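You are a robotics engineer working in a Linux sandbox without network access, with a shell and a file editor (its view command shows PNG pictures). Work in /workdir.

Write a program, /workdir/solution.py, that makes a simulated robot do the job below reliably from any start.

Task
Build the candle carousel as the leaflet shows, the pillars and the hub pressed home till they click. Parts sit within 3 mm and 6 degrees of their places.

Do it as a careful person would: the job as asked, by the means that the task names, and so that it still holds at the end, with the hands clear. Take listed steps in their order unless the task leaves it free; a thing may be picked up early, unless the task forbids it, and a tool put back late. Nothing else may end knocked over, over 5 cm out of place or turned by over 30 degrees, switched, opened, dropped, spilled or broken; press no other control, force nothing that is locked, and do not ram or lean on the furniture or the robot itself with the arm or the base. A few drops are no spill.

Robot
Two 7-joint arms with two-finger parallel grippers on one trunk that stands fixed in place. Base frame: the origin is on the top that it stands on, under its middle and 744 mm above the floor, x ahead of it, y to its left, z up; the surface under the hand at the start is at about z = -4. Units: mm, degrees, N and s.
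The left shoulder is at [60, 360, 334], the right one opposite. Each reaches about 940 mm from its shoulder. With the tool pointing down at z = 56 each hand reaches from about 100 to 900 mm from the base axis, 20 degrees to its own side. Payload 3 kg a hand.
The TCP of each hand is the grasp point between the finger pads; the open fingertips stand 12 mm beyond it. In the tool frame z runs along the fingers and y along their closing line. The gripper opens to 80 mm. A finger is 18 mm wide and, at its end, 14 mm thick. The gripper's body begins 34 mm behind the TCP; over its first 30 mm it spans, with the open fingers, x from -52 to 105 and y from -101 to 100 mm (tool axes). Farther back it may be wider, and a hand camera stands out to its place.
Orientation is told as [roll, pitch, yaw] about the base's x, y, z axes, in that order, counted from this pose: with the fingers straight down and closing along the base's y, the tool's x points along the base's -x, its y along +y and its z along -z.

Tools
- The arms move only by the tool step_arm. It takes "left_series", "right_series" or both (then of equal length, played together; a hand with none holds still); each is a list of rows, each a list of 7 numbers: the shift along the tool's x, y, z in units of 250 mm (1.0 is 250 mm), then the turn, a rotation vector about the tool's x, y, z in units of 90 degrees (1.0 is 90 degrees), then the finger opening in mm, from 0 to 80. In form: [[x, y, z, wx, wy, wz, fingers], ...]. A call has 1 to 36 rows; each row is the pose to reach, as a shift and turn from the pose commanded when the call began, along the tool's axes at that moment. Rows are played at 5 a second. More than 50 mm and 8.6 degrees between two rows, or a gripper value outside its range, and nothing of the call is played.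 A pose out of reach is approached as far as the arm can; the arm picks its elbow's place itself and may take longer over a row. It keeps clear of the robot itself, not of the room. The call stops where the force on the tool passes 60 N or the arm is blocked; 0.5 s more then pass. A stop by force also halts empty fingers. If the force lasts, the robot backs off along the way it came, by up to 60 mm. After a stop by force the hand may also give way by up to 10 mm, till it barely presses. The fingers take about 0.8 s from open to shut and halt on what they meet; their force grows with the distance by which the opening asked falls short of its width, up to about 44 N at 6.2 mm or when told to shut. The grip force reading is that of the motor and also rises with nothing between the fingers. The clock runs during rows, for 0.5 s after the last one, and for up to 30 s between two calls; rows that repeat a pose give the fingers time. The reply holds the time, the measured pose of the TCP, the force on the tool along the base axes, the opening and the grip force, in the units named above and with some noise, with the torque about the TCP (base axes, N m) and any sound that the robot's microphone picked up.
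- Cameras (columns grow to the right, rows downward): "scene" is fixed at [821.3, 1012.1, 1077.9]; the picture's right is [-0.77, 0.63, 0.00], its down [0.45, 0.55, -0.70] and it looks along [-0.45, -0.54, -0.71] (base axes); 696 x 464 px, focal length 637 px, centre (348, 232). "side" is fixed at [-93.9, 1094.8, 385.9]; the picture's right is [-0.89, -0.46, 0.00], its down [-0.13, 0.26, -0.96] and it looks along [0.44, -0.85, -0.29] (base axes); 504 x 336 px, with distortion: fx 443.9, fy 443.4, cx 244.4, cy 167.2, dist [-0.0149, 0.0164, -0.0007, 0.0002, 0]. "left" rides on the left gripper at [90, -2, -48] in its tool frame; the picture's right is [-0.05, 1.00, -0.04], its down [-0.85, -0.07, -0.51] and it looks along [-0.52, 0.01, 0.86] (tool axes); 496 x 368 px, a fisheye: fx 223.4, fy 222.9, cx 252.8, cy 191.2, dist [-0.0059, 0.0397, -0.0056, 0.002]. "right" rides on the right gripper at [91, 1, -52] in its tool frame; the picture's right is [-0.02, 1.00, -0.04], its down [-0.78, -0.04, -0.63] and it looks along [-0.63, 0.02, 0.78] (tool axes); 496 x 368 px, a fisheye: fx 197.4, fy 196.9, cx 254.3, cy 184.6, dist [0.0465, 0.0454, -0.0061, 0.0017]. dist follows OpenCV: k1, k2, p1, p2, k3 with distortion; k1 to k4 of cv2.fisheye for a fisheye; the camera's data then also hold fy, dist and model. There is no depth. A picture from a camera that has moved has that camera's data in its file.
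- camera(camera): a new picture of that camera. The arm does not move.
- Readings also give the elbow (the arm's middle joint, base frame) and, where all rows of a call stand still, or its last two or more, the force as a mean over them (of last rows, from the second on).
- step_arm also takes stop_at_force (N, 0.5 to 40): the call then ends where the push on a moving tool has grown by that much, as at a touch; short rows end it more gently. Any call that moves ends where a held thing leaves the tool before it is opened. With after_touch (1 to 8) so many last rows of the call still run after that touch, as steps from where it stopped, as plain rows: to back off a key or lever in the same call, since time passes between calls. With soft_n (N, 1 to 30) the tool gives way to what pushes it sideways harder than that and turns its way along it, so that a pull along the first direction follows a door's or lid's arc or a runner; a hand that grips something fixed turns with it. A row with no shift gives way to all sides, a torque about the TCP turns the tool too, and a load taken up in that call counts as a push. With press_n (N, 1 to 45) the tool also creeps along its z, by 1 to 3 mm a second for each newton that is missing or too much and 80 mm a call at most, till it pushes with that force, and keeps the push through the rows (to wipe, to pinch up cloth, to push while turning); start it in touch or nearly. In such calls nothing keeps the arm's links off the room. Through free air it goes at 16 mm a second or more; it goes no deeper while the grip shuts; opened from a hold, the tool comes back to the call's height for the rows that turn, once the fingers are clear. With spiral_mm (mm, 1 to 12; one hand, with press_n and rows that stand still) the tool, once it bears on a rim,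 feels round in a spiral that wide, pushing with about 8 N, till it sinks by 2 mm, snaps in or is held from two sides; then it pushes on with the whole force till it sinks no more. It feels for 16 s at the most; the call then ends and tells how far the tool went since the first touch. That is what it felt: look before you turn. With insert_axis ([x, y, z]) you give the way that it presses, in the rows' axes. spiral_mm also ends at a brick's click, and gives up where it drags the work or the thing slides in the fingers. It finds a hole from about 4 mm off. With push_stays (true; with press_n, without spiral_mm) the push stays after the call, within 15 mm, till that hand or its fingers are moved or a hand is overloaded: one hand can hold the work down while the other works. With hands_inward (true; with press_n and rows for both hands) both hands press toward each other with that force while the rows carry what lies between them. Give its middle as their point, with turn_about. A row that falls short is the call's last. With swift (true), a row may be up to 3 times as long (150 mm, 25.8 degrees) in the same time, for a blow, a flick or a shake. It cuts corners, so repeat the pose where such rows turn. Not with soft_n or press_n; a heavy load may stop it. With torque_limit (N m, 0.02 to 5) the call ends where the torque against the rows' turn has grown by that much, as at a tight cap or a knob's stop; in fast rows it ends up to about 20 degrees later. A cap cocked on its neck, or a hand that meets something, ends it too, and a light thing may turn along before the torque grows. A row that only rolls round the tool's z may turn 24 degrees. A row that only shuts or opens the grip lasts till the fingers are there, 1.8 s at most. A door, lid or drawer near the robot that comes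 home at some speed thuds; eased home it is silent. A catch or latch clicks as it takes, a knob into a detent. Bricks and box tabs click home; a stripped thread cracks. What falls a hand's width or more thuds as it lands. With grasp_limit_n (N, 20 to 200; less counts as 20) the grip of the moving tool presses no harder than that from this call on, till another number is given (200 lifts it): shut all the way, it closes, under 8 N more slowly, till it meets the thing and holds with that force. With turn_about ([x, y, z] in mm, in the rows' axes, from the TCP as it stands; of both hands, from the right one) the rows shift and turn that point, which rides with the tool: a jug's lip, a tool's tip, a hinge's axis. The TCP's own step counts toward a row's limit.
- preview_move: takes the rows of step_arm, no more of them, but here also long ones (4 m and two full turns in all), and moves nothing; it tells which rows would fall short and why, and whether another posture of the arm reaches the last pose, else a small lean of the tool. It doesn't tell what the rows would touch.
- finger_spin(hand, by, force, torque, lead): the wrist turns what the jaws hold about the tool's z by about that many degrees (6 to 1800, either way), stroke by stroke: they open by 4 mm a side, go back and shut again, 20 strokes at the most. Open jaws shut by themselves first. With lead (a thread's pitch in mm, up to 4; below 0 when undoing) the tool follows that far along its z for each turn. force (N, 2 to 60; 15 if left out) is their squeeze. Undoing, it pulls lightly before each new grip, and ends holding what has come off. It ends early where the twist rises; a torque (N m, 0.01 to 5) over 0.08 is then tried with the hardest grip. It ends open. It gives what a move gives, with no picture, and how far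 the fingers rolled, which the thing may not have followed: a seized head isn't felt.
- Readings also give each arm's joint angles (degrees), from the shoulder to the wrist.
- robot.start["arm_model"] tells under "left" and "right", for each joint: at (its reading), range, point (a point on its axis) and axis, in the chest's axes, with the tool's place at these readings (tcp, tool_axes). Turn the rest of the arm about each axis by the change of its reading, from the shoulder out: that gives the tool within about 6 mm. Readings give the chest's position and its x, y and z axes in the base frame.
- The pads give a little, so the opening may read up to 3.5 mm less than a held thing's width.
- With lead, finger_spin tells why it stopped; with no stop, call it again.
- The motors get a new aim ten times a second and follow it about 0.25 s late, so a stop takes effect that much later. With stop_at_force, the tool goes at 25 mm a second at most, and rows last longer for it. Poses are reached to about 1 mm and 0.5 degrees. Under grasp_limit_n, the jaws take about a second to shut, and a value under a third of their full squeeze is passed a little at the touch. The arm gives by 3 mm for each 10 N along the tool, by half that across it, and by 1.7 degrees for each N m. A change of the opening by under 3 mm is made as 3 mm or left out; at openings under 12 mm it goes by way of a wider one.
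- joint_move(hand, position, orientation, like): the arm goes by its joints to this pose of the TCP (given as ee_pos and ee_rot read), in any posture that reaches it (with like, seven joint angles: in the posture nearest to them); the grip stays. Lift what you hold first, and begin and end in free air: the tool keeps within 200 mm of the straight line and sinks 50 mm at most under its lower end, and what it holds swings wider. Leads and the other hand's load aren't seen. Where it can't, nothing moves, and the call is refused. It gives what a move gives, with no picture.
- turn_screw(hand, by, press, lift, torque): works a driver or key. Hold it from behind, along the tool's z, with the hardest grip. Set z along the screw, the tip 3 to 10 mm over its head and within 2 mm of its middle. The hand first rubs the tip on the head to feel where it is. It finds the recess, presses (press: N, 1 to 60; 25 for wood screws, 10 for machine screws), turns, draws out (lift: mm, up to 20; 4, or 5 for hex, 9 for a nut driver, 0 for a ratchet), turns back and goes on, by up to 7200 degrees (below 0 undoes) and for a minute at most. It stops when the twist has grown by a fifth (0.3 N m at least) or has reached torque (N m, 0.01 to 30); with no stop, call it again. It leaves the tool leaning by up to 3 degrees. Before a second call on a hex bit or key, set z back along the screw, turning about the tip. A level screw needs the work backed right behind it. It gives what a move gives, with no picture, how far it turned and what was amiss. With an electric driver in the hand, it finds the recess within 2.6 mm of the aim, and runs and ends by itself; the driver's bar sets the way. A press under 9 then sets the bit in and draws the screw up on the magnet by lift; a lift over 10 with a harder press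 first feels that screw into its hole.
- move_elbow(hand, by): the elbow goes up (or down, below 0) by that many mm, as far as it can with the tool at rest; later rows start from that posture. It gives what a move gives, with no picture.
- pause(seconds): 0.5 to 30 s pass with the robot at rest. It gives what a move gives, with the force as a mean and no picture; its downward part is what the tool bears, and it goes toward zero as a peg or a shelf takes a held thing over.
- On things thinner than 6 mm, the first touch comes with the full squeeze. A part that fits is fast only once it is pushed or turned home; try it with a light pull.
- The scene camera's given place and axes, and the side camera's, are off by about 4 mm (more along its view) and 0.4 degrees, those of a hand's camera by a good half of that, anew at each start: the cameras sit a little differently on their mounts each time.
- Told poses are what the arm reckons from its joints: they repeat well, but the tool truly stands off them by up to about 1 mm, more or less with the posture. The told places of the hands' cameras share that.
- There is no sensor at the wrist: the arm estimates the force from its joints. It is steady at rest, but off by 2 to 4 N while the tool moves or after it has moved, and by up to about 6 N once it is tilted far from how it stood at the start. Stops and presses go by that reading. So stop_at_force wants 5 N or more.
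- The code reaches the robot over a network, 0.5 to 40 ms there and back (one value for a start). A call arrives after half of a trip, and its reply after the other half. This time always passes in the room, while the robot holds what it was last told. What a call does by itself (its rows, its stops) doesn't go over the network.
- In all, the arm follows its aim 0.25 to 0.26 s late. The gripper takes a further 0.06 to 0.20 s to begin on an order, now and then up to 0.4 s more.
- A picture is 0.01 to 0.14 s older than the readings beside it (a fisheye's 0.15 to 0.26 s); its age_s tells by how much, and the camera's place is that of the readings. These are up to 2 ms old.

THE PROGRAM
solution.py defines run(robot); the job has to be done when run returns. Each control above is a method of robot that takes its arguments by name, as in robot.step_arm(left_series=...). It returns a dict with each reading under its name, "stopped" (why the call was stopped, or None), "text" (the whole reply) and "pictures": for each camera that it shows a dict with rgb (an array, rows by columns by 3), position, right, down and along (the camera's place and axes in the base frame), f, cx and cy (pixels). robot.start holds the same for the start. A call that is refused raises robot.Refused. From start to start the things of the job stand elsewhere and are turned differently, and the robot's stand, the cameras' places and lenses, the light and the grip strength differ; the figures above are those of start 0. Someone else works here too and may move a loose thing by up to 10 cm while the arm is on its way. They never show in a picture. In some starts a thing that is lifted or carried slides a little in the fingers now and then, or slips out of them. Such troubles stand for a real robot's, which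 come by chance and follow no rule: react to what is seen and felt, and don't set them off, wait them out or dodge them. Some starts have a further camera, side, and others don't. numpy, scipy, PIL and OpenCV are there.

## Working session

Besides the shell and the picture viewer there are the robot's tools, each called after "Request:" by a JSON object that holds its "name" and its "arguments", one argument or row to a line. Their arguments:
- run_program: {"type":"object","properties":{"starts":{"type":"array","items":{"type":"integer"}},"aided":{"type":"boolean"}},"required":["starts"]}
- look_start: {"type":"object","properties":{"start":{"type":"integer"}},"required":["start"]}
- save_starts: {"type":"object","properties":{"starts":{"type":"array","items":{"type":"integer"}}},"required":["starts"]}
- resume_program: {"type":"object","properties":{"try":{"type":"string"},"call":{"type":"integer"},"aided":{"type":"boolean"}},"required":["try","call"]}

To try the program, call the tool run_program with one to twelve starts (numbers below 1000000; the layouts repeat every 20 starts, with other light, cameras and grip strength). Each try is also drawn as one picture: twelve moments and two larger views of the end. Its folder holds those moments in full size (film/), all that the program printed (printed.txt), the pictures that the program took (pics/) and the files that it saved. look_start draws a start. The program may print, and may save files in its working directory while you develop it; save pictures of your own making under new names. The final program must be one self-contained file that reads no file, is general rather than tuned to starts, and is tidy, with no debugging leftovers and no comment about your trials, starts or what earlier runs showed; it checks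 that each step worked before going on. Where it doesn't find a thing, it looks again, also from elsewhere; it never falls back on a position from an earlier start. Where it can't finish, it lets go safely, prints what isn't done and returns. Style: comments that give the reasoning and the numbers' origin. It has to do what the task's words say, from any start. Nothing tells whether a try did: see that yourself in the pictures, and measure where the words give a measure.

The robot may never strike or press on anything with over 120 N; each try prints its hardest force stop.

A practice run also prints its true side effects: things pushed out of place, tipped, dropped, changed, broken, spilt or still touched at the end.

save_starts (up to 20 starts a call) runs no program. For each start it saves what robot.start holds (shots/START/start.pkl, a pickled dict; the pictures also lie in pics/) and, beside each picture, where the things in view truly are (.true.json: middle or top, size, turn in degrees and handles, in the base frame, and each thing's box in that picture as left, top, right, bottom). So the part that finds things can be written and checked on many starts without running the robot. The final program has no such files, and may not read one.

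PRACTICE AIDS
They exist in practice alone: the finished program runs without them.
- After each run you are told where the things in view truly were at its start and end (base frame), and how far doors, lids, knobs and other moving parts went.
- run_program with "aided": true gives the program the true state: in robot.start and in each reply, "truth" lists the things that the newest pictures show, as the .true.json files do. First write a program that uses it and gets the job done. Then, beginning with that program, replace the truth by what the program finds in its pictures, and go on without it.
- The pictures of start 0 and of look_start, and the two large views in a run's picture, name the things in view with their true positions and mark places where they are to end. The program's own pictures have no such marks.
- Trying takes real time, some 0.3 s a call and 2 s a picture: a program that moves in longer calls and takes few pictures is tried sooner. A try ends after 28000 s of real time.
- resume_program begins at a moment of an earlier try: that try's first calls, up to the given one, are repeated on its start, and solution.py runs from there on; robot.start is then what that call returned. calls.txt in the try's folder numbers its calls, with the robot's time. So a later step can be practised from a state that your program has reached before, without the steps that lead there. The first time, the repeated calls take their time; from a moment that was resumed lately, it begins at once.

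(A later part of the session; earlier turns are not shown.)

```bash
cd /workdir; python3 dev/calls.py 047_start51 right 558 577 | cut -c1-125; for f in runs/04[247]*/printed.txt runs/036*/printed.txt; do awk '/PLACE candle/{c=1} /check candle/{c=0} c&&/feel/{m=$0} c&&/press/{sub(/.*miss/,"",m); sub(/dF.*/,"",m); sub(/.*press/,""); sub(/\] .*/,"]"); print m,$0}' $f; done | sed 's/  */ /g' | awk 'NF>16' | cut -c1-200
```

```text
558 step_ 288.2 1.5 243.8 F -0.9 -0.6 0.2 w 24.1 q 52 -8 4 141 5 58 19 [-0.7, -0.1, 5.5]
559 step_ 288.1 1.4 243.8 F -0.8 -0.7 0.1 w 24.1 q 52 -8 4 141 5 58 19 [0.2, -0.2, -0.1]
560 step_ 288.3 1.2 219.5 F 1.0 -0.3 -0.1 w 24.1 q 52 -6 5 142 5 54 18 [-4.3, -0.1, 24.0]
561 step_ 290.7 4.6 217.4 F 0.7 -0.1 -0.6 w 24.1 q 52 -5 5 142 5 53 18 [-4.2, 2.0, 1.4]
562 step_ 289.9 5.9 212.8 F 0.8 -0.1 -0.9 w 24.1 q 52 -4 5 141 5 53 19 [-0.8, 0.6, 4.6]
563 step_ 290.5 4.7 211.4 F 0.7 0.6 -1.2 w 24.1 q 52 -5 5 142 5 52 19 [-0.1, -0.9, 1.1]
564 step_ 290.4 4.7 211.4 F 0.8 0.7 -1.2 w 24.1 q 52 -5 5 142 5 52 19 [0.0, 0.5, -0.3]
565 step_ 290.3 5.8 212.5 F 0.6 1.0 -0.9 w 24.1 q 52 -5 5 142 5 52 19 [-0.0, 0.4, -0.3]
566 step_ 290.5 4.6 211.2 F 0.3 0.9 -0.9 w 24.1 q 52 -5 5 142 5 52 19 [0.3, -0.5, 0.8]
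567 step_ 290.6 5.5 204.6 F 1.4 0.5 -0.6 w 23.8 q 52 -4 5 142 5 51 18 [-2.7, 0.5, 14.7] stopped in row 6 (right hand): the fo
568 step_ 290.0 4.8 204.0 F -0.8 -0.5 0.8 w 23.8 q 52 -4 5 142 5 51 18 [-1.0, -0.2, 8.3] stopped in row 3 (right hand): the f
569 step_ 290.5 4.3 201.5 F 0.1 0.1 1.7 w 23.8 q 52 -4 5 142 6 51 18 [-0.5, 0.0, 3.0]
570 step_ 289.6 5.6 199.0 F -0.5 -1.0 4.1 w 23.8 q 52 -3 5 142 5 50 19 [-0.4, 0.7, 3.0]
571 step_ 289.3 5.3 197.9 F -2.3 -1.8 7.8 w 23.8 q 52 -3 5 142 6 50 18 [-0.4, -0.9, 3.0]
572 step_ 289.6 5.6 197.6 F -5.9 -2.9 15.2 w 23.8 q 52 -3 5 142 5 51 18 [-0.8, -0.8, 2.9]
573 step_ 289.0 5.8 197.7 F 0.1 -0.2 0.6 w 23.8 q 52 -3 5 142 6 50 18 [0.9, 1.9, -5.5]
574 step_ 289.1 5.7 197.7 F 0.7 0.0 0.1 w 39.6 q 52 -3 5 142 6 50 18 [0.0, 0.0, 0.0]
575 step_ 289.4 5.6 242.7 F 0.7 -0.9 -1.2 w 39.6 q 51 -8 5 140 6 57 18 [7.9, 0.3, -44.3]
576 pause 289.6 5.6 242.5 F 0.7 -1.0 -1.5 w 39.6 q 51 -8 5 140 6 57 18 
 [-0.3 -1. 1.9] [(0.0, 7), (-0.1, 16), (-0.9, 22), (-3.4, 22), (-5.6, 27), (-9.2, 22), (-11.5, 24), (-14.6, 24), (-17.2, 27), (-17.5, 33), (-17.6, 6)]
 [ 0.4 -0.5 8.2] [(0.0, -1), (0.0, 5), (-0.9, 12), (-3.1, 14), (-6.6, 14), (-7.6, 18), (-7.7, 22), (-7.5, -2)]
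 [0.5 0.2 1.3] [(0.0, 5), (-1.2, 12), (-2.0, 16), (-4.6, 16), (-6.7, 18), (-9.4, 17), (-9.8, 25), (-9.8, 5)]
 [0.1 0.1 6.1] [(0.0, -4), (-0.6, 2), (-1.7, 7), (-4.6, 7), (-5.3, 13), (-5.5, 24), (-5.4, -3)]
 [-0.2 -0.8 10.2] [(0.0, 1), (-0.1, 8), (-1.9, 11), (-3.6, 13), (-6.5, 13), (-9.3, 13), (-10.2, 18), (-10.2, 26), (-10.2, 1)]
 [ 0.1 0. 10.8] [(0.0, 0), (-0.2, 8), (-1.8, 10), (-4.6, 10), (-7.1, 8), (-9.3, 11), (-9.3, 24), (-9.2, -2)]
 [ 0.4 -0.2 8.7] [(0.0, -1), (0.1, 6), (-1.9, 9), (-5.1, 9), (-8.1, 8), (-8.3, 17), (-8.3, 0)]
 [0.3 0.5 6.7] [(0.0, 1), (-0.1, 10), (-2.7, 11), (-5.5, 10), (-6.3, 17), (-6.4, 25), (-6.4, 1)]
 [ 0.2 -0.6 6. ] [(0.0, 0), (0.0, 6), (-2.7, 8), (-5.2, 8), (-5.4, 15), (-5.6, 22), (-5.6, 1)]
 [0.5 0.5 2.7] [(0.0, 5), (-1.7, 9), (-1.8, 16), (-3.1, 18), (-6.0, 18), (-8.2, 21), (-12.0, 20), (-14.3, 20), (-17.8, 18), (-20.1, 21), (-22.6, 1)]
 [-0.1 -0. 1.9] [(0.0, 6), (-2.0, 9), (-2.0, 18), (-4.4, 22), (-7.9, 20), (-10.6, 21), (-14.0, 22), (-16.2, 23), (-18.5, 22), (-21.1, 28), (-21.1, 35), (-21.0, 9)]
 [-0.4 -0.1 9.6] [(0.0, -2), (-0.5, 4), (-1.3, 7), (-2.8, 12), (-5.2, 14), (-7.4, 13), (-9.4, 15), (-9.4, 22), (-9.0, -3)]
 [-0.1 0.4 11. ] [(0.0, -1), (-0.4, 3), (-3.7, 5), (-6.0, 7), (-8.6, 7), (-11.1, 9), (-11.2, 17), (-11.1, -3)]
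 [-0. -0.2 0.4] [(0.0, -1), (-0.3, 7), (-0.3, 14), (-0.8, 20), (-1.3, 23), (-5.3, 22), (-8.1, 20), (-9.8, 24), (-13.8, 20), (-15.4, 24), (-20.7, 19), (-20.7, 29), (-20.7, 1)]
 [ 0.4 -0.2 5.5] [(0.0, 1), (0.0, 10), (0.0, 18), (0.1, 25), (0.0, 33), (0.1, 40), (0.1, 46), (-0.4, 52), (-0.5, 1)]
```

```bash
cd /workdir/dev; python3 - <<'E'
from ed import *
sub('k_build','''            on_its_floor = force > 16 and (before - arm.pose)[2, 3] < 0.4 and seat.height_of(thing) < 0.7
''','''            # On its floor it stops the hand, or from some 20 N on it slides in the fingers.
            on_its_floor = seat.height_of(thing) < (0.7 if force > 16 and (before - arm.pose)[2, 3] < 0.4 else -3)
''')
E
cat > x_drop2.py <<'E'

# forced slips, for practice
_st={'left':None,'plan':None}
@wrapm(Builder,'pick')
def _(old,s,stand,grip):
    r=old(s,stand,grip); k=stand.subject.kind
    if _st['plan'] is None:
        _st['rng']=g=np.random.default_rng(int(abs(s.world.the('base').pose[0,3])*1e4)); _st['plan']={k_:int(g.integers(COUNTS[k_])) for k_ in [str(g.choice(c)) for c in KINDS]}; D('!! PLAN',_st['plan'])
    _st['left']=None
    if k in _st['plan']:
        _st['plan'][k]-=1
        if _st['plan'][k]==-1: _st.update(left=_st['rng'].uniform(-0.3,0.7),arm=stand.arm)
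    return r
@wrapm(Arm,'swing')
def _(old,s,joints):
    if _st['left'] is not None and s is _st['arm'] and s.held:
        u=_st['left']; _st['left']=None
        if u>0.05: old(s,s.joints+u*(joints-s.joints))
        D('!! FORCED DROP',s.held.kind,s.pose[:3,3].round()); row=lambda w:[[0,0,0,0,0,0,w]]
        REC.step_arm(**{s.name+'_series':row(s.width+7)*3}); REC.step_arm(**{s.name+'_series':row(0)*2}); s.call('pause',seconds=1)
    return old(s,joints)
@wrapm(Builder,'build')
def _(old,s):
    while True:
        try: return old(s)
        except Failed as e:
            step=next(st for st in STEPS if s.open_seats(st)); D('!! GAVE UP',step[0][0],e)
            if step[0][0] not in ('toadstool','candle'): raise
            if s.arm.held: s.let_go()
            STEPS.remove(step); s.world.things=[t for t in s.world.things if not (t.lost and t.kind in [p[0] for p in step])]
E
cd ..; (cat dev/x_drop2.py; echo "KINDS=[['bell','toadstool','tree'],['candle'],['crown','hub','base'],['vane']]") > /tmp/x.py; python3 dev/build.py extra=/tmp/x.py
```

```text
2585 lines
```

Request:
{"name": "run_program", "arguments": {
  "starts": [60,61,62,63,64,65,66,68,70,71],
  "aided": true
}}

```text
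start 60: the program ran to its end; ended at 1370 s after 1091 calls; force stops 0; side effects: none; picture: runs/048_start60/film.png
truly, at the start (base frame, mm): carousel base middle [362.0, 183.0, 17.0], turned -105.0 degrees; spindle middle [481.0, 424.0, 100.0], turned -81.0 degrees; carousel disc middle [292.0, 418.0, 16.0], turned -76.0 degrees; fir tree middle [227.0, 486.0, 29.0], turned -48.0 degrees; toadstool middle [205.0, 581.0, 23.0], turned 109.0 degrees; wooden bell middle [306.0, 544.0, 24.0], turned 148.0 degrees; three-armed crown middle [416.0, -66.0, 19.0], turned 76.0 degrees; vane middle [229.0, -225.0, 23.0], turned -95.0 degrees; vane middle [275.0, -229.0, 23.0], turned -95.0 degrees; vane middle [321.0, -234.0, 23.0], turned -95.0 degrees; vane middle [367.0, -238.0, 23.0], turned -95.0 degrees; vane middle [413.0, -242.0, 23.0], turned -95.0 degrees; vane middle [459.0, -247.0, 23.0], turned -95.0 degrees; small red candle middle [352.0, 531.0, 34.0], turned -41.0 degrees; small red candle middle [351.0, 491.0, 34.0], turned -1.0 degrees; small red candle middle [363.0, 449.0, 34.0], turned 20.0 degrees
truly, at the end (base frame, mm): carousel base middle [362.0, 183.0, 17.0], turned -105.0 degrees; spindle middle [362.0, 183.0, 116.0], turned -117.0 degrees; carousel disc middle [362.0, 183.0, 60.0], turned -105.0 degrees; fir tree middle [367.0, 522.0, 24.0], turned 3.0 degrees; toadstool middle [370.0, 152.0, 72.0], turned 10.0 degrees; wooden bell middle [385.0, 206.0, 73.0], turned 110.0 degrees; three-armed crown middle [357.0, 199.0, 181.0], turned 105.0 degrees; vane middle [318.0, 222.0, 237.0], turned 138.0 degrees; vane middle [406.0, 142.0, 237.0], turned -43.0 degrees; vane middle [419.0, 201.0, 237.0], turned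 18.0 degrees; vane middle [375.0, 241.0, 237.0], turned 78.0 degrees; vane middle [306.0, 164.0, 237.0], turned -162.0 degrees; vane middle [350.0, 124.0, 237.0], turned -102.0 degrees; small red candle middle [290.0, 202.0, 50.0], turned -55.0 degrees; small red candle middle [381.0, 112.0, 50.0], turned -50.0 degrees; small red candle middle [414.0, 235.0, 50.0], turned 66.0 degrees

start 61: the program ran to its end; ended at 1742 s after 1322 calls; force stops 0; side effects: cc tray right was pushed out of place; picture: runs/048_start61/film.png
truly, at the start (base frame, mm): carousel base middle [349.0, 32.0, 19.0], turned -66.0 degrees; spindle middle [457.0, 291.0, 104.0], turned -97.0 degrees; carousel disc middle [264.0, 338.0, 18.0], turned 39.0 degrees; fir tree middle [227.0, 449.0, 31.0], turned 107.0 degrees; toadstool middle [273.0, 480.0, 24.0], turned 172.0 degrees; wooden bell middle [250.0, 515.0, 25.0], turned -97.0 degrees; three-armed crown middle [387.0, -227.0, 23.0], turned -99.0 degrees; vane middle [189.0, -323.0, 25.0], turned -99.0 degrees; vane middle [236.0, -330.0, 25.0], turned -99.0 degrees; vane middle [283.0, -337.0, 25.0], turned -99.0 degrees; vane middle [330.0, -344.0, 25.0], turned -99.0 degrees; vane middle [377.0, -351.0, 25.0], turned -99.0 degrees; vane middle [424.0, -358.0, 25.0], turned -99.0 degrees; small red candle middle [380.0, 440.0, 36.0], turned -97.0 degrees; small red candle middle [349.0, 406.0, 36.0], turned -52.0 degrees; small red candle middle [357.0, 326.0, 36.0], turned 5.0 degrees
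truly, at the end (base frame, mm): carousel base middle [349.0, 32.0, 19.0], turned -66.0 degrees; spindle middle [349.0, 33.0, 120.0], turned -51.0 degrees; carousel disc middle [349.0, 32.0, 62.0], turned -120.0 degrees; fir tree middle [320.0, 49.0, 81.0], turned -36.0 degrees; toadstool middle [349.0, -1.0, 75.0], turned -27.0 degrees; wooden bell middle [378.0, 49.0, 76.0], turned -132.0 degrees; three-armed crown middle [347.0, 15.0, 188.0], turned -96.0 degrees; vane middle [186.0, 21.0, 7.0], turned -124.0 degrees; vane middle [310.0, 82.0, 244.0], turned 128.0 degrees; vane middle [287.0, 25.0, 244.0], turned -172.0 degrees; vane middle [369.0, 91.0, 245.0], turned 71.0 degrees; vane middle [409.0, 42.0, 245.0], turned 8.0 degrees; vane middle [325.0, -24.0, 245.0], turned -112.0 degrees; small red candle middle [358.0, 108.0, 52.0], turned 135.0 degrees; small red candle middle [280.0, 1.0, 52.0], turned 176.0 degrees; small red candle middle [411.0, -13.0, 53.0], turned 4.0 degrees

start 62: the program ran to its end; ended at 1917 s after 1768 calls; force stops 0; side effects: none; picture: runs/048_start62/film.png
truly, at the start (base frame, mm): carousel base middle [368.0, 30.0, 20.0], turned -81.0 degrees; spindle middle [478.0, 236.0, 106.0], turned -87.0 degrees; carousel disc middle [292.0, 244.0, 19.0], turned -8.0 degrees; fir tree middle [250.0, 397.0, 33.0], turned -27.0 degrees; toadstool middle [241.0, 318.0, 26.0], turned 119.0 degrees; wooden bell middle [299.0, 367.0, 27.0], turned 170.0 degrees; three-armed crown middle [471.0, -229.0, 25.0], turned -90.0 degrees; vane middle [290.0, -355.0, 27.0], turned -90.0 degrees; vane middle [338.0, -354.0, 27.0], turned -90.0 degrees; vane middle [386.0, -354.0, 27.0], turned -90.0 degrees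; vane middle [433.0, -354.0, 27.0], turned -90.0 degrees; vane middle [481.0, -354.0, 27.0], turned -90.0 degrees; vane middle [529.0, -353.0, 27.0], turned -90.0 degrees; small red candle middle [383.0, 371.0, 38.0], turned -171.0 degrees; small red candle middle [361.0, 337.0, 38.0], turned 164.0 degrees; small red candle middle [388.0, 280.0, 38.0], turned 102.0 degrees
truly, at the end (base frame, mm): carousel base middle [369.0, 30.0, 20.0], turned -75.0 degrees; spindle middle [422.0, -62.0, 38.0], turned -161.0 degrees; carousel disc middle [399.0, -14.0, 59.0], turned 149.0 degrees; fir tree middle [369.0, -140.0, 7.0], turned 68.0 degrees; toadstool middle [392.0, -27.0, 32.0], turned -154.0 degrees; wooden bell middle [466.0, -29.0, 13.0], turned -88.0 degrees; three-armed crown middle [469.0, -228.0, 25.0], turned -90.0 degrees; vane middle [290.0, -355.0, 27.0], turned -90.0 degrees; vane middle [338.0, -354.0, 27.0], turned -90.0 degrees; vane middle [386.0, -354.0, 27.0], turned -90.0 degrees; vane middle [433.0, -354.0, 27.0], turned -90.0 degrees; vane middle [481.0, -354.0, 27.0], turned -90.0 degrees; vane middle [529.0, -353.0, 27.0], turned -90.0 degrees; small red candle middle [389.0, 103.0, 54.0], turned 29.0 degrees; small red candle middle [295.0, 10.0, 54.0], turned -3.0 degrees; small red candle middle [423.0, -26.0, 54.0], turned 106.0 degrees

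start 63: the program ran to its end; ended at 1502 s after 1179 calls; force stops 0; side effects: none; picture: runs/048_start63/film.png
truly, at the start (base frame, mm): carousel base middle [327.0, 5.0, 16.0], turned -105.0 degrees; spindle middle [485.0, 197.0, 99.0], turned -85.0 degrees; carousel disc middle [288.0, 190.0, 15.0], turned 21.0 degrees; fir tree middle [264.0, 276.0, 28.0], turned 85.0 degrees; toadstool middle [217.0, 386.0, 21.0], turned 19.0 degrees; wooden bell middle [308.0, 334.0, 22.0], turned -125.0 degrees; three-armed crown middle [436.0, -254.0, 20.0], turned -15.0 degrees; vane middle [261.0, -456.0, 22.0], turned -81.0 degrees; vane middle [307.0, -449.0, 22.0], turned -81.0 degrees; vane middle [353.0, -442.0, 22.0], turned -81.0 degrees; vane middle [399.0, -435.0, 22.0], turned -81.0 degrees; vane middle [445.0, -428.0, 22.0], turned -81.0 degrees; vane middle [491.0, -421.0, 22.0], turned -81.0 degrees; small red candle middle [381.0, 325.0, 33.0], turned -85.0 degrees; small red candle middle [385.0, 280.0, 33.0], turned 59.0 degrees; small red candle middle [389.0, 236.0, 33.0], turned 96.0 degrees
truly, at the end (base frame, mm): carousel base middle [324.0, 6.0, 16.0], turned -104.0 degrees; spindle middle [325.0, 7.0, 115.0], turned -109.0 degrees; carousel disc middle [325.0, 6.0, 59.0], turned 139.0 degrees; fir tree middle [346.0, 31.0, 77.0], turned -130.0 degrees; toadstool middle [293.0, 13.0, 71.0], turned -97.0 degrees; wooden bell middle [335.0, -25.0, 72.0], turned -165.0 degrees; three-armed crown middle [320.0, 23.0, 182.0], turned 106.0 degrees; vane middle [281.0, 48.0, 238.0], turned 137.0 degrees; vane middle [370.0, -34.0, 238.0], turned -43.0 degrees; vane middle [339.0, 66.0, 237.0], turned 77.0 degrees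; vane middle [268.0, -10.0, 238.0], turned -163.0 degrees; vane middle [383.0, 25.0, 237.0], turned 17.0 degrees; vane middle [312.0, -52.0, 238.0], turned -103.0 degrees; small red candle middle [377.0, 60.0, 49.0], turned 115.0 degrees; small red candle middle [252.0, 24.0, 49.0], turned -23.0 degrees; small red candle middle [344.0, -66.0, 49.0], turned 121.0 degrees

start 64: the program ran to its end; ended at 1323 s after 947 calls; force stops 0; side effects: none; picture: runs/048_start64/film.png
truly, at the start (base frame, mm): carousel base middle [349.0, -104.0, 18.0], turned -54.0 degrees; spindle middle [510.0, 120.0, 102.0], turned -94.0 degrees; carousel disc middle [329.0, 153.0, 18.0], turned -173.0 degrees; fir tree middle [362.0, 276.0, 31.0], turned 59.0 degrees; toadstool middle [314.0, 224.0, 24.0], turned -159.0 degrees; wooden bell middle [303.0, 300.0, 25.0], turned 143.0 degrees; three-armed crown middle [437.0, -325.0, 19.0], turned 143.0 degrees; vane middle [219.0, -476.0, 25.0], turned -105.0 degrees; vane middle [264.0, -488.0, 25.0], turned -105.0 degrees; vane middle [309.0, -500.0, 25.0], turned -105.0 degrees; vane middle [354.0, -512.0, 25.0], turned -105.0 degrees; vane middle [399.0, -524.0, 25.0], turned -105.0 degrees; vane middle [444.0, -537.0, 25.0], turned -105.0 degrees; small red candle middle [428.0, 260.0, 36.0], turned -94.0 degrees; small red candle middle [425.0, 215.0, 36.0], turned 123.0 degrees; small red candle middle [437.0, 147.0, 36.0], turned 17.0 degrees
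truly, at the end (base frame, mm): carousel base middle [348.0, -103.0, 18.0], turned -53.0 degrees; spindle middle [348.0, -103.0, 118.0], turned -122.0 degrees; carousel disc middle [348.0, -103.0, 61.0], turned 67.0 degrees; fir tree middle [378.0, -116.0, 80.0], turned 114.0 degrees; toadstool middle [344.0, -71.0, 74.0], turned 23.0 degrees; wooden bell middle [322.0, -123.0, 74.0], turned 0.0 degrees; three-armed crown middle [332.0, -96.0, 184.0], turned 157.0 degrees; vane middle [219.0, -476.0, 25.0], turned -105.0 degrees; vane middle [264.0, -488.0, 25.0], turned -105.0 degrees; vane middle [309.0, -500.0, 25.0], turned -105.0 degrees; vane middle [354.0, -512.0, 25.0], turned -105.0 degrees; vane middle [399.0, -525.0, 25.0], turned -105.0 degrees; vane middle [444.0, -537.0, 25.0], turned -105.0 degrees; small red candle middle [339.0, -30.0, 52.0], turned 99.0 degrees; small red candle middle [289.0, -148.0, 52.0], turned 111.0 degrees; small red candle middle [417.0, -132.0, 52.0], turned -10.0 degrees

start 65: the program ran to its end; ended at 1116 s after 833 calls; force stops 0; side effects: none; picture: runs/048_start65/film.png
truly, at the start (base frame, mm): carousel base middle [355.0, -36.0, 16.0], turned -109.0 degrees; spindle middle [470.0, 148.0, 101.0], turned -96.0 degrees; carousel disc middle [282.0, 203.0, 15.0], turned 4.0 degrees; fir tree middle [327.0, 305.0, 28.0], turned 1.0 degrees; toadstool middle [250.0, 288.0, 22.0], turned -153.0 degrees; wooden bell middle [244.0, 371.0, 23.0], turned -140.0 degrees; three-armed crown middle [403.0, -296.0, 20.0], turned -96.0 degrees; vane middle [199.0, -390.0, 23.0], turned -103.0 degrees; vane middle [245.0, -401.0, 23.0], turned -103.0 degrees; vane middle [291.0, -411.0,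 23.0], turned -103.0 degrees; vane middle [337.0, -422.0, 23.0], turned -103.0 degrees; vane middle [383.0, -433.0, 23.0], turned -103.0 degrees; vane middle [429.0, -443.0, 23.0], turned -103.0 degrees; small red candle middle [395.0, 294.0, 34.0], turned 71.0 degrees; small red candle middle [390.0, 249.0, 34.0], turned 83.0 degrees; small red candle middle [374.0, 177.0, 34.0], turned 5.0 degrees
truly, at the end (base frame, mm): carousel base middle [355.0, -36.0, 16.0], turned -109.0 degrees; spindle middle [355.0, -36.0, 117.0], turned -132.0 degrees; carousel disc middle [355.0, -37.0, 60.0], turned 133.0 degrees; fir tree middle [379.0, -14.0, 79.0], turned -130.0 degrees; toadstool middle [324.0, -27.0, 72.0], turned 3.0 degrees; wooden bell middle [363.0, -69.0, 73.0], turned 62.0 degrees; three-armed crown middle [353.0, -19.0, 184.0], turned 101.0 degrees; vane middle [199.0, -390.0, 22.0], turned -103.0 degrees; vane middle [245.0, -401.0, 22.0], turned -103.0 degrees; vane middle [291.0, -411.0, 22.0], turned -103.0 degrees; vane middle [337.0, -422.0, 22.0], turned -103.0 degrees; vane middle [383.0, -433.0, 22.0], turned -103.0 degrees; vane middle [429.0, -443.0, 22.0], turned -103.0 degrees; small red candle middle [370.0, -110.0, 50.0], turned 161.0 degrees; small red candle middle [284.0, -11.0, 50.0], turned -19.0 degrees; small red candle middle [413.0, 14.0, 50.0], turned -146.0 degrees

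start 66: the program ran to its end; ended at 1447 s after 1188 calls; force stops 0; side effects: none; picture: runs/048_start66/film.png
truly, at the start (base frame, mm): carousel base middle [302.0, 40.0, 18.0], turned -74.0 degrees; spindle middle [467.0, 223.0, 104.0], turned -90.0 degrees; carousel disc middle [261.0, 242.0, 17.0], turned 22.0 degrees; fir tree middle [307.0, 369.0, 31.0], turned -127.0 degrees; toadstool middle [247.0, 323.0, 24.0], turned -1.0 degrees; wooden bell middle [223.0, 421.0, 25.0], turned 6.0 degrees; three-armed crown middle [354.0, -256.0, 22.0], turned -67.0 degrees; vane middle [248.0, -459.0, 24.0], turned -69.0 degrees; vane middle [293.0, -441.0, 24.0], turned -69.0 degrees; vane middle [338.0, -424.0, 24.0], turned -69.0 degrees; vane middle [382.0, -406.0, 24.0], turned -69.0 degrees; vane middle [427.0, -389.0, 24.0], turned -69.0 degrees; vane middle [472.0, -371.0, 24.0], turned -69.0 degrees; small red candle middle [346.0, 367.0, 36.0], turned -148.0 degrees; small red candle middle [372.0, 314.0, 36.0], turned -140.0 degrees; small red candle middle [372.0, 268.0, 36.0], turned 19.0 degrees
truly, at the end (base frame, mm): carousel base middle [302.0, 40.0, 18.0], turned -74.0 degrees; spindle middle [303.0, 41.0, 121.0], turned -126.0 degrees; carousel disc middle [302.0, 40.0, 62.0], turned 52.0 degrees; fir tree middle [329.0, 20.0, 81.0], turned -48.0 degrees; toadstool middle [307.0, 74.0, 75.0], turned 46.0 degrees; wooden bell middle [271.0, 27.0, 76.0], turned -123.0 degrees; three-armed crown middle [320.0, 45.0, 189.0], turned 16.0 degrees; vane middle [259.0, -2.0, 247.0], turned -135.0 degrees; vane middle [320.0, -19.0, 247.0], turned -75.0 degrees; vane middle [244.0, 58.0, 247.0], turned 165.0 degrees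; vane middle [348.0, 85.0, 246.0], turned 45.0 degrees; vane middle [364.0, 25.0, 246.0], turned -15.0 degrees; vane middle [288.0, 101.0, 247.0], turned 105.0 degrees; small red candle middle [228.0, 20.0, 52.0], turned 96.0 degrees; small red candle middle [357.0, -13.0, 52.0], turned -113.0 degrees; small red candle middle [322.0, 115.0, 52.0], turned -94.0 degrees

start 68: the program ran to its end; ended at 1231 s after 1051 calls; force stops 0; side effects: none; picture: runs/048_start68/film.png
truly, at the start (base frame, mm): carousel base middle [394.0, -54.0, 16.0], turned -122.0 degrees; spindle middle [473.0, 208.0, 105.0], turned -91.0 degrees; carousel disc middle [278.0, 226.0, 15.0], turned -2.0 degrees; fir tree middle [278.0, 390.0, 29.0], turned -32.0 degrees; toadstool middle [248.0, 428.0, 22.0], turned -21.0 degrees; wooden bell middle [220.0, 338.0, 23.0], turned -2.0 degrees; three-armed crown middle [423.0, -290.0, 20.0], turned 86.0 degrees; vane middle [227.0, -424.0, 23.0], turned -92.0 degrees; vane middle [276.0, -426.0, 23.0], turned -92.0 degrees; vane middle [326.0, -428.0, 23.0], turned -92.0 degrees; vane middle [375.0, -430.0, 23.0], turned -92.0 degrees; vane middle [425.0, -432.0, 23.0], turned -92.0 degrees; vane middle [474.0, -435.0, 23.0], turned -92.0 degrees; small red candle middle [361.0, 364.0, 35.0], turned 73.0 degrees; small red candle middle [362.0, 306.0, 35.0], turned -15.0 degrees; small red candle middle [383.0, 260.0, 35.0], turned 161.0 degrees
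truly, at the end (base frame, mm): carousel base middle [394.0, -54.0, 16.0], turned -122.0 degrees; spindle middle [395.0, -53.0, 122.0], turned -129.0 degrees; carousel disc middle [394.0, -53.0, 62.0], turned 111.0 degrees; fir tree middle [427.0, -41.0, 81.0], turned -60.0 degrees; toadstool middle [368.0, -31.0, 75.0], turned 12.0 degrees; wooden bell middle [389.0, -87.0, 76.0], turned -101.0 degrees; three-armed crown middle [395.0, -35.0, 192.0], turned 88.0 degrees; vane middle [426.0, -110.0, 251.0], turned -62.0 degrees; vane middle [366.0, 3.0, 252.0], turned 118.0 degrees; vane middle [332.0, -51.0, 252.0], turned 178.0 degrees; vane middle [460.0, -55.0, 251.0], turned -2.0 degrees; vane middle [362.0, -107.0, 252.0], turned -122.0 degrees; vane middle [430.0, 1.0, 251.0], turned 58.0 degrees; small red candle middle [328.0, -11.0, 52.0], turned -77.0 degrees; small red candle middle [465.0, -17.0, 52.0], turned 13.0 degrees; small red candle middle [392.0, -133.0, 52.0], turned 38.0 degrees

start 70: the program ran to its end; ended at 2372 s after 1850 calls; force stops 5, the hardest at 80 N; side effects: none; picture: runs/048_start70/film.png
truly, at the start (base frame, mm): carousel base middle [304.0, 3.0, 22.0], turned -102.0 degrees; spindle middle [503.0, 184.0, 105.0], turned -91.0 degrees; carousel disc middle [291.0, 208.0, 21.0], turned -113.0 degrees; fir tree middle [261.0, 391.0, 34.0], turned -72.0 degrees; toadstool middle [252.0, 279.0, 27.0], turned -51.0 degrees; wooden bell middle [308.0, 352.0, 28.0], turned 100.0 degrees; three-armed crown middle [369.0, -236.0, 25.0], turned 66.0 degrees; vane middle [222.0, -424.0, 28.0], turned -82.0 degrees; vane middle [269.0, -418.0, 28.0], turned -82.0 degrees; vane middle [315.0,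 -411.0, 28.0], turned -82.0 degrees; vane middle [361.0, -405.0, 28.0], turned -82.0 degrees; vane middle [408.0, -399.0, 28.0], turned -82.0 degrees; vane middle [454.0, -393.0, 28.0], turned -82.0 degrees; small red candle middle [412.0, 322.0, 39.0], turned -91.0 degrees; small red candle middle [412.0, 277.0, 39.0], turned -1.0 degrees; small red candle middle [401.0, 207.0, 39.0], turned 121.0 degrees
truly, at the end (base frame, mm): carousel base middle [305.0, 5.0, 22.0], turned -102.0 degrees; spindle middle [305.0, 5.0, 121.0], turned -127.0 degrees; carousel disc middle [305.0, 4.0, 65.0], turned -95.0 degrees; fir tree middle [281.0, 401.0, 14.0], turned -81.0 degrees; toadstool middle [319.0, -25.0, 77.0], turned -27.0 degrees; wooden bell middle [324.0, 31.0, 78.0], turned 113.0 degrees; three-armed crown middle [294.0, -8.0, 188.0], turned -132.0 degrees; vane middle [248.0, -11.0, 245.0], turned -164.0 degrees; vane middle [350.0, -37.0, 244.0], turned -44.0 degrees; vane middle [321.0, 64.0, 244.0], turned 76.0 degrees; vane middle [634.0, -308.0, 12.0], turned 60.0 degrees; vane middle [365.0, 22.0, 244.0], turned 16.0 degrees; vane middle [263.0, 48.0, 244.0], turned 136.0 degrees; small red candle middle [232.0, 20.0, 55.0], turned -18.0 degrees; small red candle middle [355.0, 60.0, 55.0], turned 130.0 degrees; small red candle middle [328.0, -67.0, 55.0], turned 87.0 degrees

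start 71: the program ran to its end; ended at 1355 s after 1100 calls; force stops 0; side effects: none; picture: runs/048_start71/film.png
truly, at the start (base frame, mm): carousel base middle [292.0, 6.0, 19.0], turned -56.0 degrees; spindle middle [450.0, 230.0, 103.0], turned -84.0 degrees; carousel disc middle [238.0, 236.0, 18.0], turned 77.0 degrees; fir tree middle [194.0, 299.0, 31.0], turned 100.0 degrees; toadstool middle [242.0, 348.0, 25.0], turned 46.0 degrees; wooden bell middle [210.0, 407.0, 26.0], turned 171.0 degrees; three-armed crown middle [462.0, -297.0, 22.0], turned 91.0 degrees; vane middle [266.0, -424.0, 25.0], turned -92.0 degrees; vane middle [313.0, -426.0, 25.0], turned -92.0 degrees; vane middle [360.0, -428.0, 25.0], turned -92.0 degrees; vane middle [407.0, -430.0, 25.0], turned -92.0 degrees; vane middle [453.0, -432.0, 25.0], turned -92.0 degrees; vane middle [500.0, -433.0, 25.0], turned -92.0 degrees; small red candle middle [345.0, 350.0, 37.0], turned 69.0 degrees; small red candle middle [350.0, 305.0, 37.0], turned -65.0 degrees; small red candle middle [354.0, 261.0, 37.0], turned -138.0 degrees
truly, at the end (base frame, mm): carousel base middle [292.0, 7.0, 19.0], turned -56.0 degrees; spindle middle [292.0, 7.0, 119.0], turned -124.0 degrees; carousel disc middle [292.0, 7.0, 62.0], turned 62.0 degrees; fir tree middle [321.0, -8.0, 81.0], turned -83.0 degrees; toadstool middle [291.0, 40.0, 74.0], turned 121.0 degrees; wooden bell middle [264.0, -11.0, 76.0], turned -66.0 degrees; three-armed crown middle [307.0, 16.0, 185.0], turned 34.0 degrees; vane middle [326.0, -43.0, 241.0], turned -57.0 degrees; vane middle [233.0, 4.0, 242.0], turned -177.0 degrees; vane middle [321.0, 61.0, 241.0], turned 63.0 degrees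; vane middle [260.0, 58.0, 241.0], turned 123.0 degrees; vane middle [265.0, -46.0, 242.0], turned -117.0 degrees; vane middle [354.0, 10.0, 241.0], turned 3.0 degrees; small red candle middle [230.0, -35.0, 52.0], turned -41.0 degrees; small red candle middle [359.0, -26.0, 52.0], turned -5.0 degrees; small red candle middle [287.0, 82.0, 53.0], turned 52.0 degrees
```

```bash
cd /workdir; for d in runs/048_*; do echo == $d; grep -E "!!|Trace|Error" $d/printed.txt | grep -v "side \|PLAN\|!! check" | sed 's/ [0-9]*s\] !!/]/' | uniq -f1 -c | cut -c5-100 | head -16; done
```

```text
== runs/048_start60
  1 [195] FORCED DROP tree [307. 465. 140.]
  1 [199] toadstool: the tree left the fingers
  1 [272] tree: no hand can take it
  2 [306] tree: joint_move was refused: it found no way there; nothing moved
 13 [307] tree: the left arm has no free way
  1 [307] GAVE UP toadstool the left arm has no free way
  1 [317] the tree is not where it was
  1 [317] the candle is not where it was
  1 [331] candle: something was moved
  1 [348] FORCED DROP candle [363. 450. 124.]
  1 [352] candle: the candle left the fingers
  1 [607] pillar: the pillar slid in the fingers
  1 [649] FORCED DROP crown [414. -82.  79.]
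  1 [653] crown: the crown left the fingers
  1 [1011] FORCED DROP vane [ 408. -156.  174.]
  1 [1015] vane: the vane left the fingers
== runs/048_start61
  1 [239] FORCED DROP toadstool [329. 453. 185.]
  1 [243] toadstool: the toadstool left the fingers
  1 [426] FORCED DROP candle [401. 211. 199.]
  1 [430] candle: the candle left the fingers
  1 [618] FORCED DROP crown [ 407. -139.  179.]
  1 [622] crown: the crown left the fingers
  1 [988] FORCED DROP vane [ 437. -178.  279.]
  1 [992] vane: the vane left the fingers
  1 [1000] vane: no hand can take it
  7 [1018] vane: the fingers touched something on their way down
  1 [1137] vane: the fingers shut to 14.4 mm
  1 [1166] vane: it was put down, as this grip leads nowhere
  1 [1200] vane: the right arm stopped: out of reach
  1 [1221] vane: the vane does not show where it should be
  1 [1252] vane: the fingers shut to 12.2 mm
  1 [1276] vane: the fingers shut to 2.3 mm
== runs/048_start62
  1 [282] FORCED DROP tree [376. 246. 209.]
  1 [286] bell: the tree left the fingers
  1 [308] bell: the fingers shut to 23.9 mm
  2 [329] bell: the fingers shut to 23.6 mm
  1 [498] the pillar is not where it was
  1 [505] candle: something was moved
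  1 [562] FORCED DROP candle [386. 371. 168.]
  1 [566] candle: the candle left the fingers
  3 [836] crown: it found no way in
  1 [976] crown: it was put down, as a fresh grip may do better
  2 [1050] crown: it found no way in
  1 [1206] crown: it stopped 5.9 mm above its place
  1 [1216] crown: it was put down, as a fresh grip may do better
  1 [1285] crown: it found no way in
  1 [1370] crown: it stopped 5.0 mm above its place
  1 [1445] crown: it found no way in
== runs/048_start63
  1 [208] FORCED DROP toadstool [303. 328. 121.]
  1 [212] toadstool: the toadstool left the fingers
  1 [273] toadstool: it was put down, as this grip leads nowhere
  1 [379] bell: the bell does not show where it should be
  1 [480] FORCED DROP candle [384. 279. 202.]
  1 [484] candle: the candle left the fingers
  1 [713] FORCED DROP crown [410. -98. 244.]
  1 [717] crown: the crown left the fingers
  1 [845] FORCED DROP vane [ 488. -398.  110.]
  1 [849] vane: the vane left the fingers
  1 [1098] vane: the fingers shut to 38.4 mm
  1 [1107] the tray is not where it was
  1 [1113] vane: something was moved
  1 [1179] The carousel is built.
== runs/048_start64
  1 [266] FORCED DROP toadstool [374.  18. 242.]
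  1 [270] toadstool: the toadstool left the fingers
  2 [288] toadstool: the fingers touched something on their way down
  1 [366] toadstool: it was put down, as this grip leads nowhere
  1 [483] FORCED DROP candle [430.  89. 230.]
  1 [487] candle: the candle left the fingers
  1 [840] FORCED DROP hub [ 361. -235.  235.]
  1 [844] hub: the hub left the fingers
  1 [945] hub: the hub was not found
  1 [945] GAVE UP hub the hub was not found
  1 [947] Not done: the hub was not found; not mounted: hub, vane, vane, vane, vane, vane, vane
== runs/048_start65
  1 [244] FORCED DROP bell [285. 357. 136.]
  1 [248] toadstool: the bell left the fingers
  1 [376] FORCED DROP candle [374. 177. 123.]
  1 [380] candle: the candle left the fingers
  1 [707] FORCED DROP hub [ 266. -254.  120.]
  1 [711] hub: the hub left the fingers
  1 [728] the hub is not where it was
  1 [831] hub: the hub was not found
  1 [831] GAVE UP hub the hub was not found
  1 [833] Not done: the hub was not found; not mounted: hub, vane, vane, vane, vane, vane, vane
== runs/048_start66
  1 [301] tree: the tree slid in the fingers
  1 [311] FORCED DROP tree [365. 243. 227.]
  1 [315] tree: the tree left the fingers
  1 [397] FORCED DROP candle [362. 240. 167.]
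  1 [401] candle: the candle left the fingers
  1 [691] FORCED DROP crown [ 387. -139.  164.]
  1 [695] crown: the crown left the fingers
  1 [1079] FORCED DROP vane [ 415. -427.  160.]
  1 [1083] vane: the vane left the fingers
  1 [1188] The carousel is built.
== runs/048_start68
  1 [190] FORCED DROP toadstool [263. 434. 167.]
  1 [194] toadstool: the toadstool left the fingers
  1 [355] FORCED DROP candle [448.  80. 248.]
  1 [359] candle: the candle left the fingers
  1 [587] FORCED DROP crown [ 432. -280.  140.]
  1 [591] crown: the crown left the fingers
  1 [910] FORCED DROP vane [ 469. -464.  112.]
  1 [914] vane: the vane left the fingers
  1 [1051] The carousel is built.
== runs/048_start70
  1 [202] toadstool: the tree slid in the fingers
  1 [214] toadstool: the tree left the fingers
  1 [226] the tree is not where it was
  1 [235] toadstool: something was moved
  1 [285] FORCED DROP bell [360. 268. 138.]
  1 [289] bell: the bell left the fingers
  1 [314] bell: the fingers shut to 11.6 mm
  1 [339] bell: the fingers shut to 17.3 mm
  1 [354] the tree is not where it was
  1 [361] bell: something was moved
  1 [370] bell: the fingers touched something on their way down
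  1 [385] the candle is not where it was
  1 [392] bell: something was moved
  1 [404] bell: the fingers touched something on their way down
  1 [429] bell: the fingers shut to 24.0 mm
  1 [507] the tree is not where it was
== runs/048_start71
  1 [276] FORCED DROP tree [327.  67. 252.]
  1 [280] tree: the tree left the fingers
  1 [393] FORCED DROP candle [350. 306. 165.]
  1 [397] candle: the candle left the fingers
  1 [630] FORCED DROP crown [ 430. -122.  207.]
  1 [634] crown: the crown left the fingers
  1 [802] FORCED DROP vane [ 477. -331.  146.]
  1 [806] vane: the vane left the fingers
  1 [1100] The carousel is built.
```

```bash
cd /workdir && wc -l src/*.py && ls runs | tail -15 && cat dev/pp.sh && cat dev/sum.sh
```

```text
    14 src/a_head.py
   110 src/b_geom.py
    68 src/c_kin.py
   165 src/d_solid.py
   120 src/e_parts.py
   361 src/f_vision.py
   297 src/g_world.py
   338 src/h_arm.py
   305 src/i_plan.py
   138 src/j_survey.py
   504 src/k_build.py
  2420 total
047_start57
047_start58
047_start59
047_start67
047_start69
048_start60
048_start61
048_start62
048_start63
048_start64
048_start65
048_start66
048_start68
048_start70
048_start71
#!/bin/bash
# pp.sh RUN from to [width] : the main lines
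grep -v "sight base\|>> step_arm stopped in row.*force" /workdir/runs/$1/printed.txt | awk -F'[][ ]' -v a=${2:-0} -v b=${3:-9999} '!/^\[/ || ($2>=a && $2<=b)' | sed 's/  */ /g; s/true mid-mine//' | cut -c1-${4:-170} | head -50
#!/bin/bash
# sum.sh NNN : problems of all runs of a batch
for d in $(ls -d /workdir/runs/$1_start* | sort -V); do echo "== $(basename $d)"; grep '!!\|RETURNED\|STOPPED\|Error\|Failed:\|heard' $d/printed.txt | grep -v "'heard: snap'" | sed 's/  */ /g' | cut -c1-${3:-140} | uniq -f2 | head -${2:-8}; done
```

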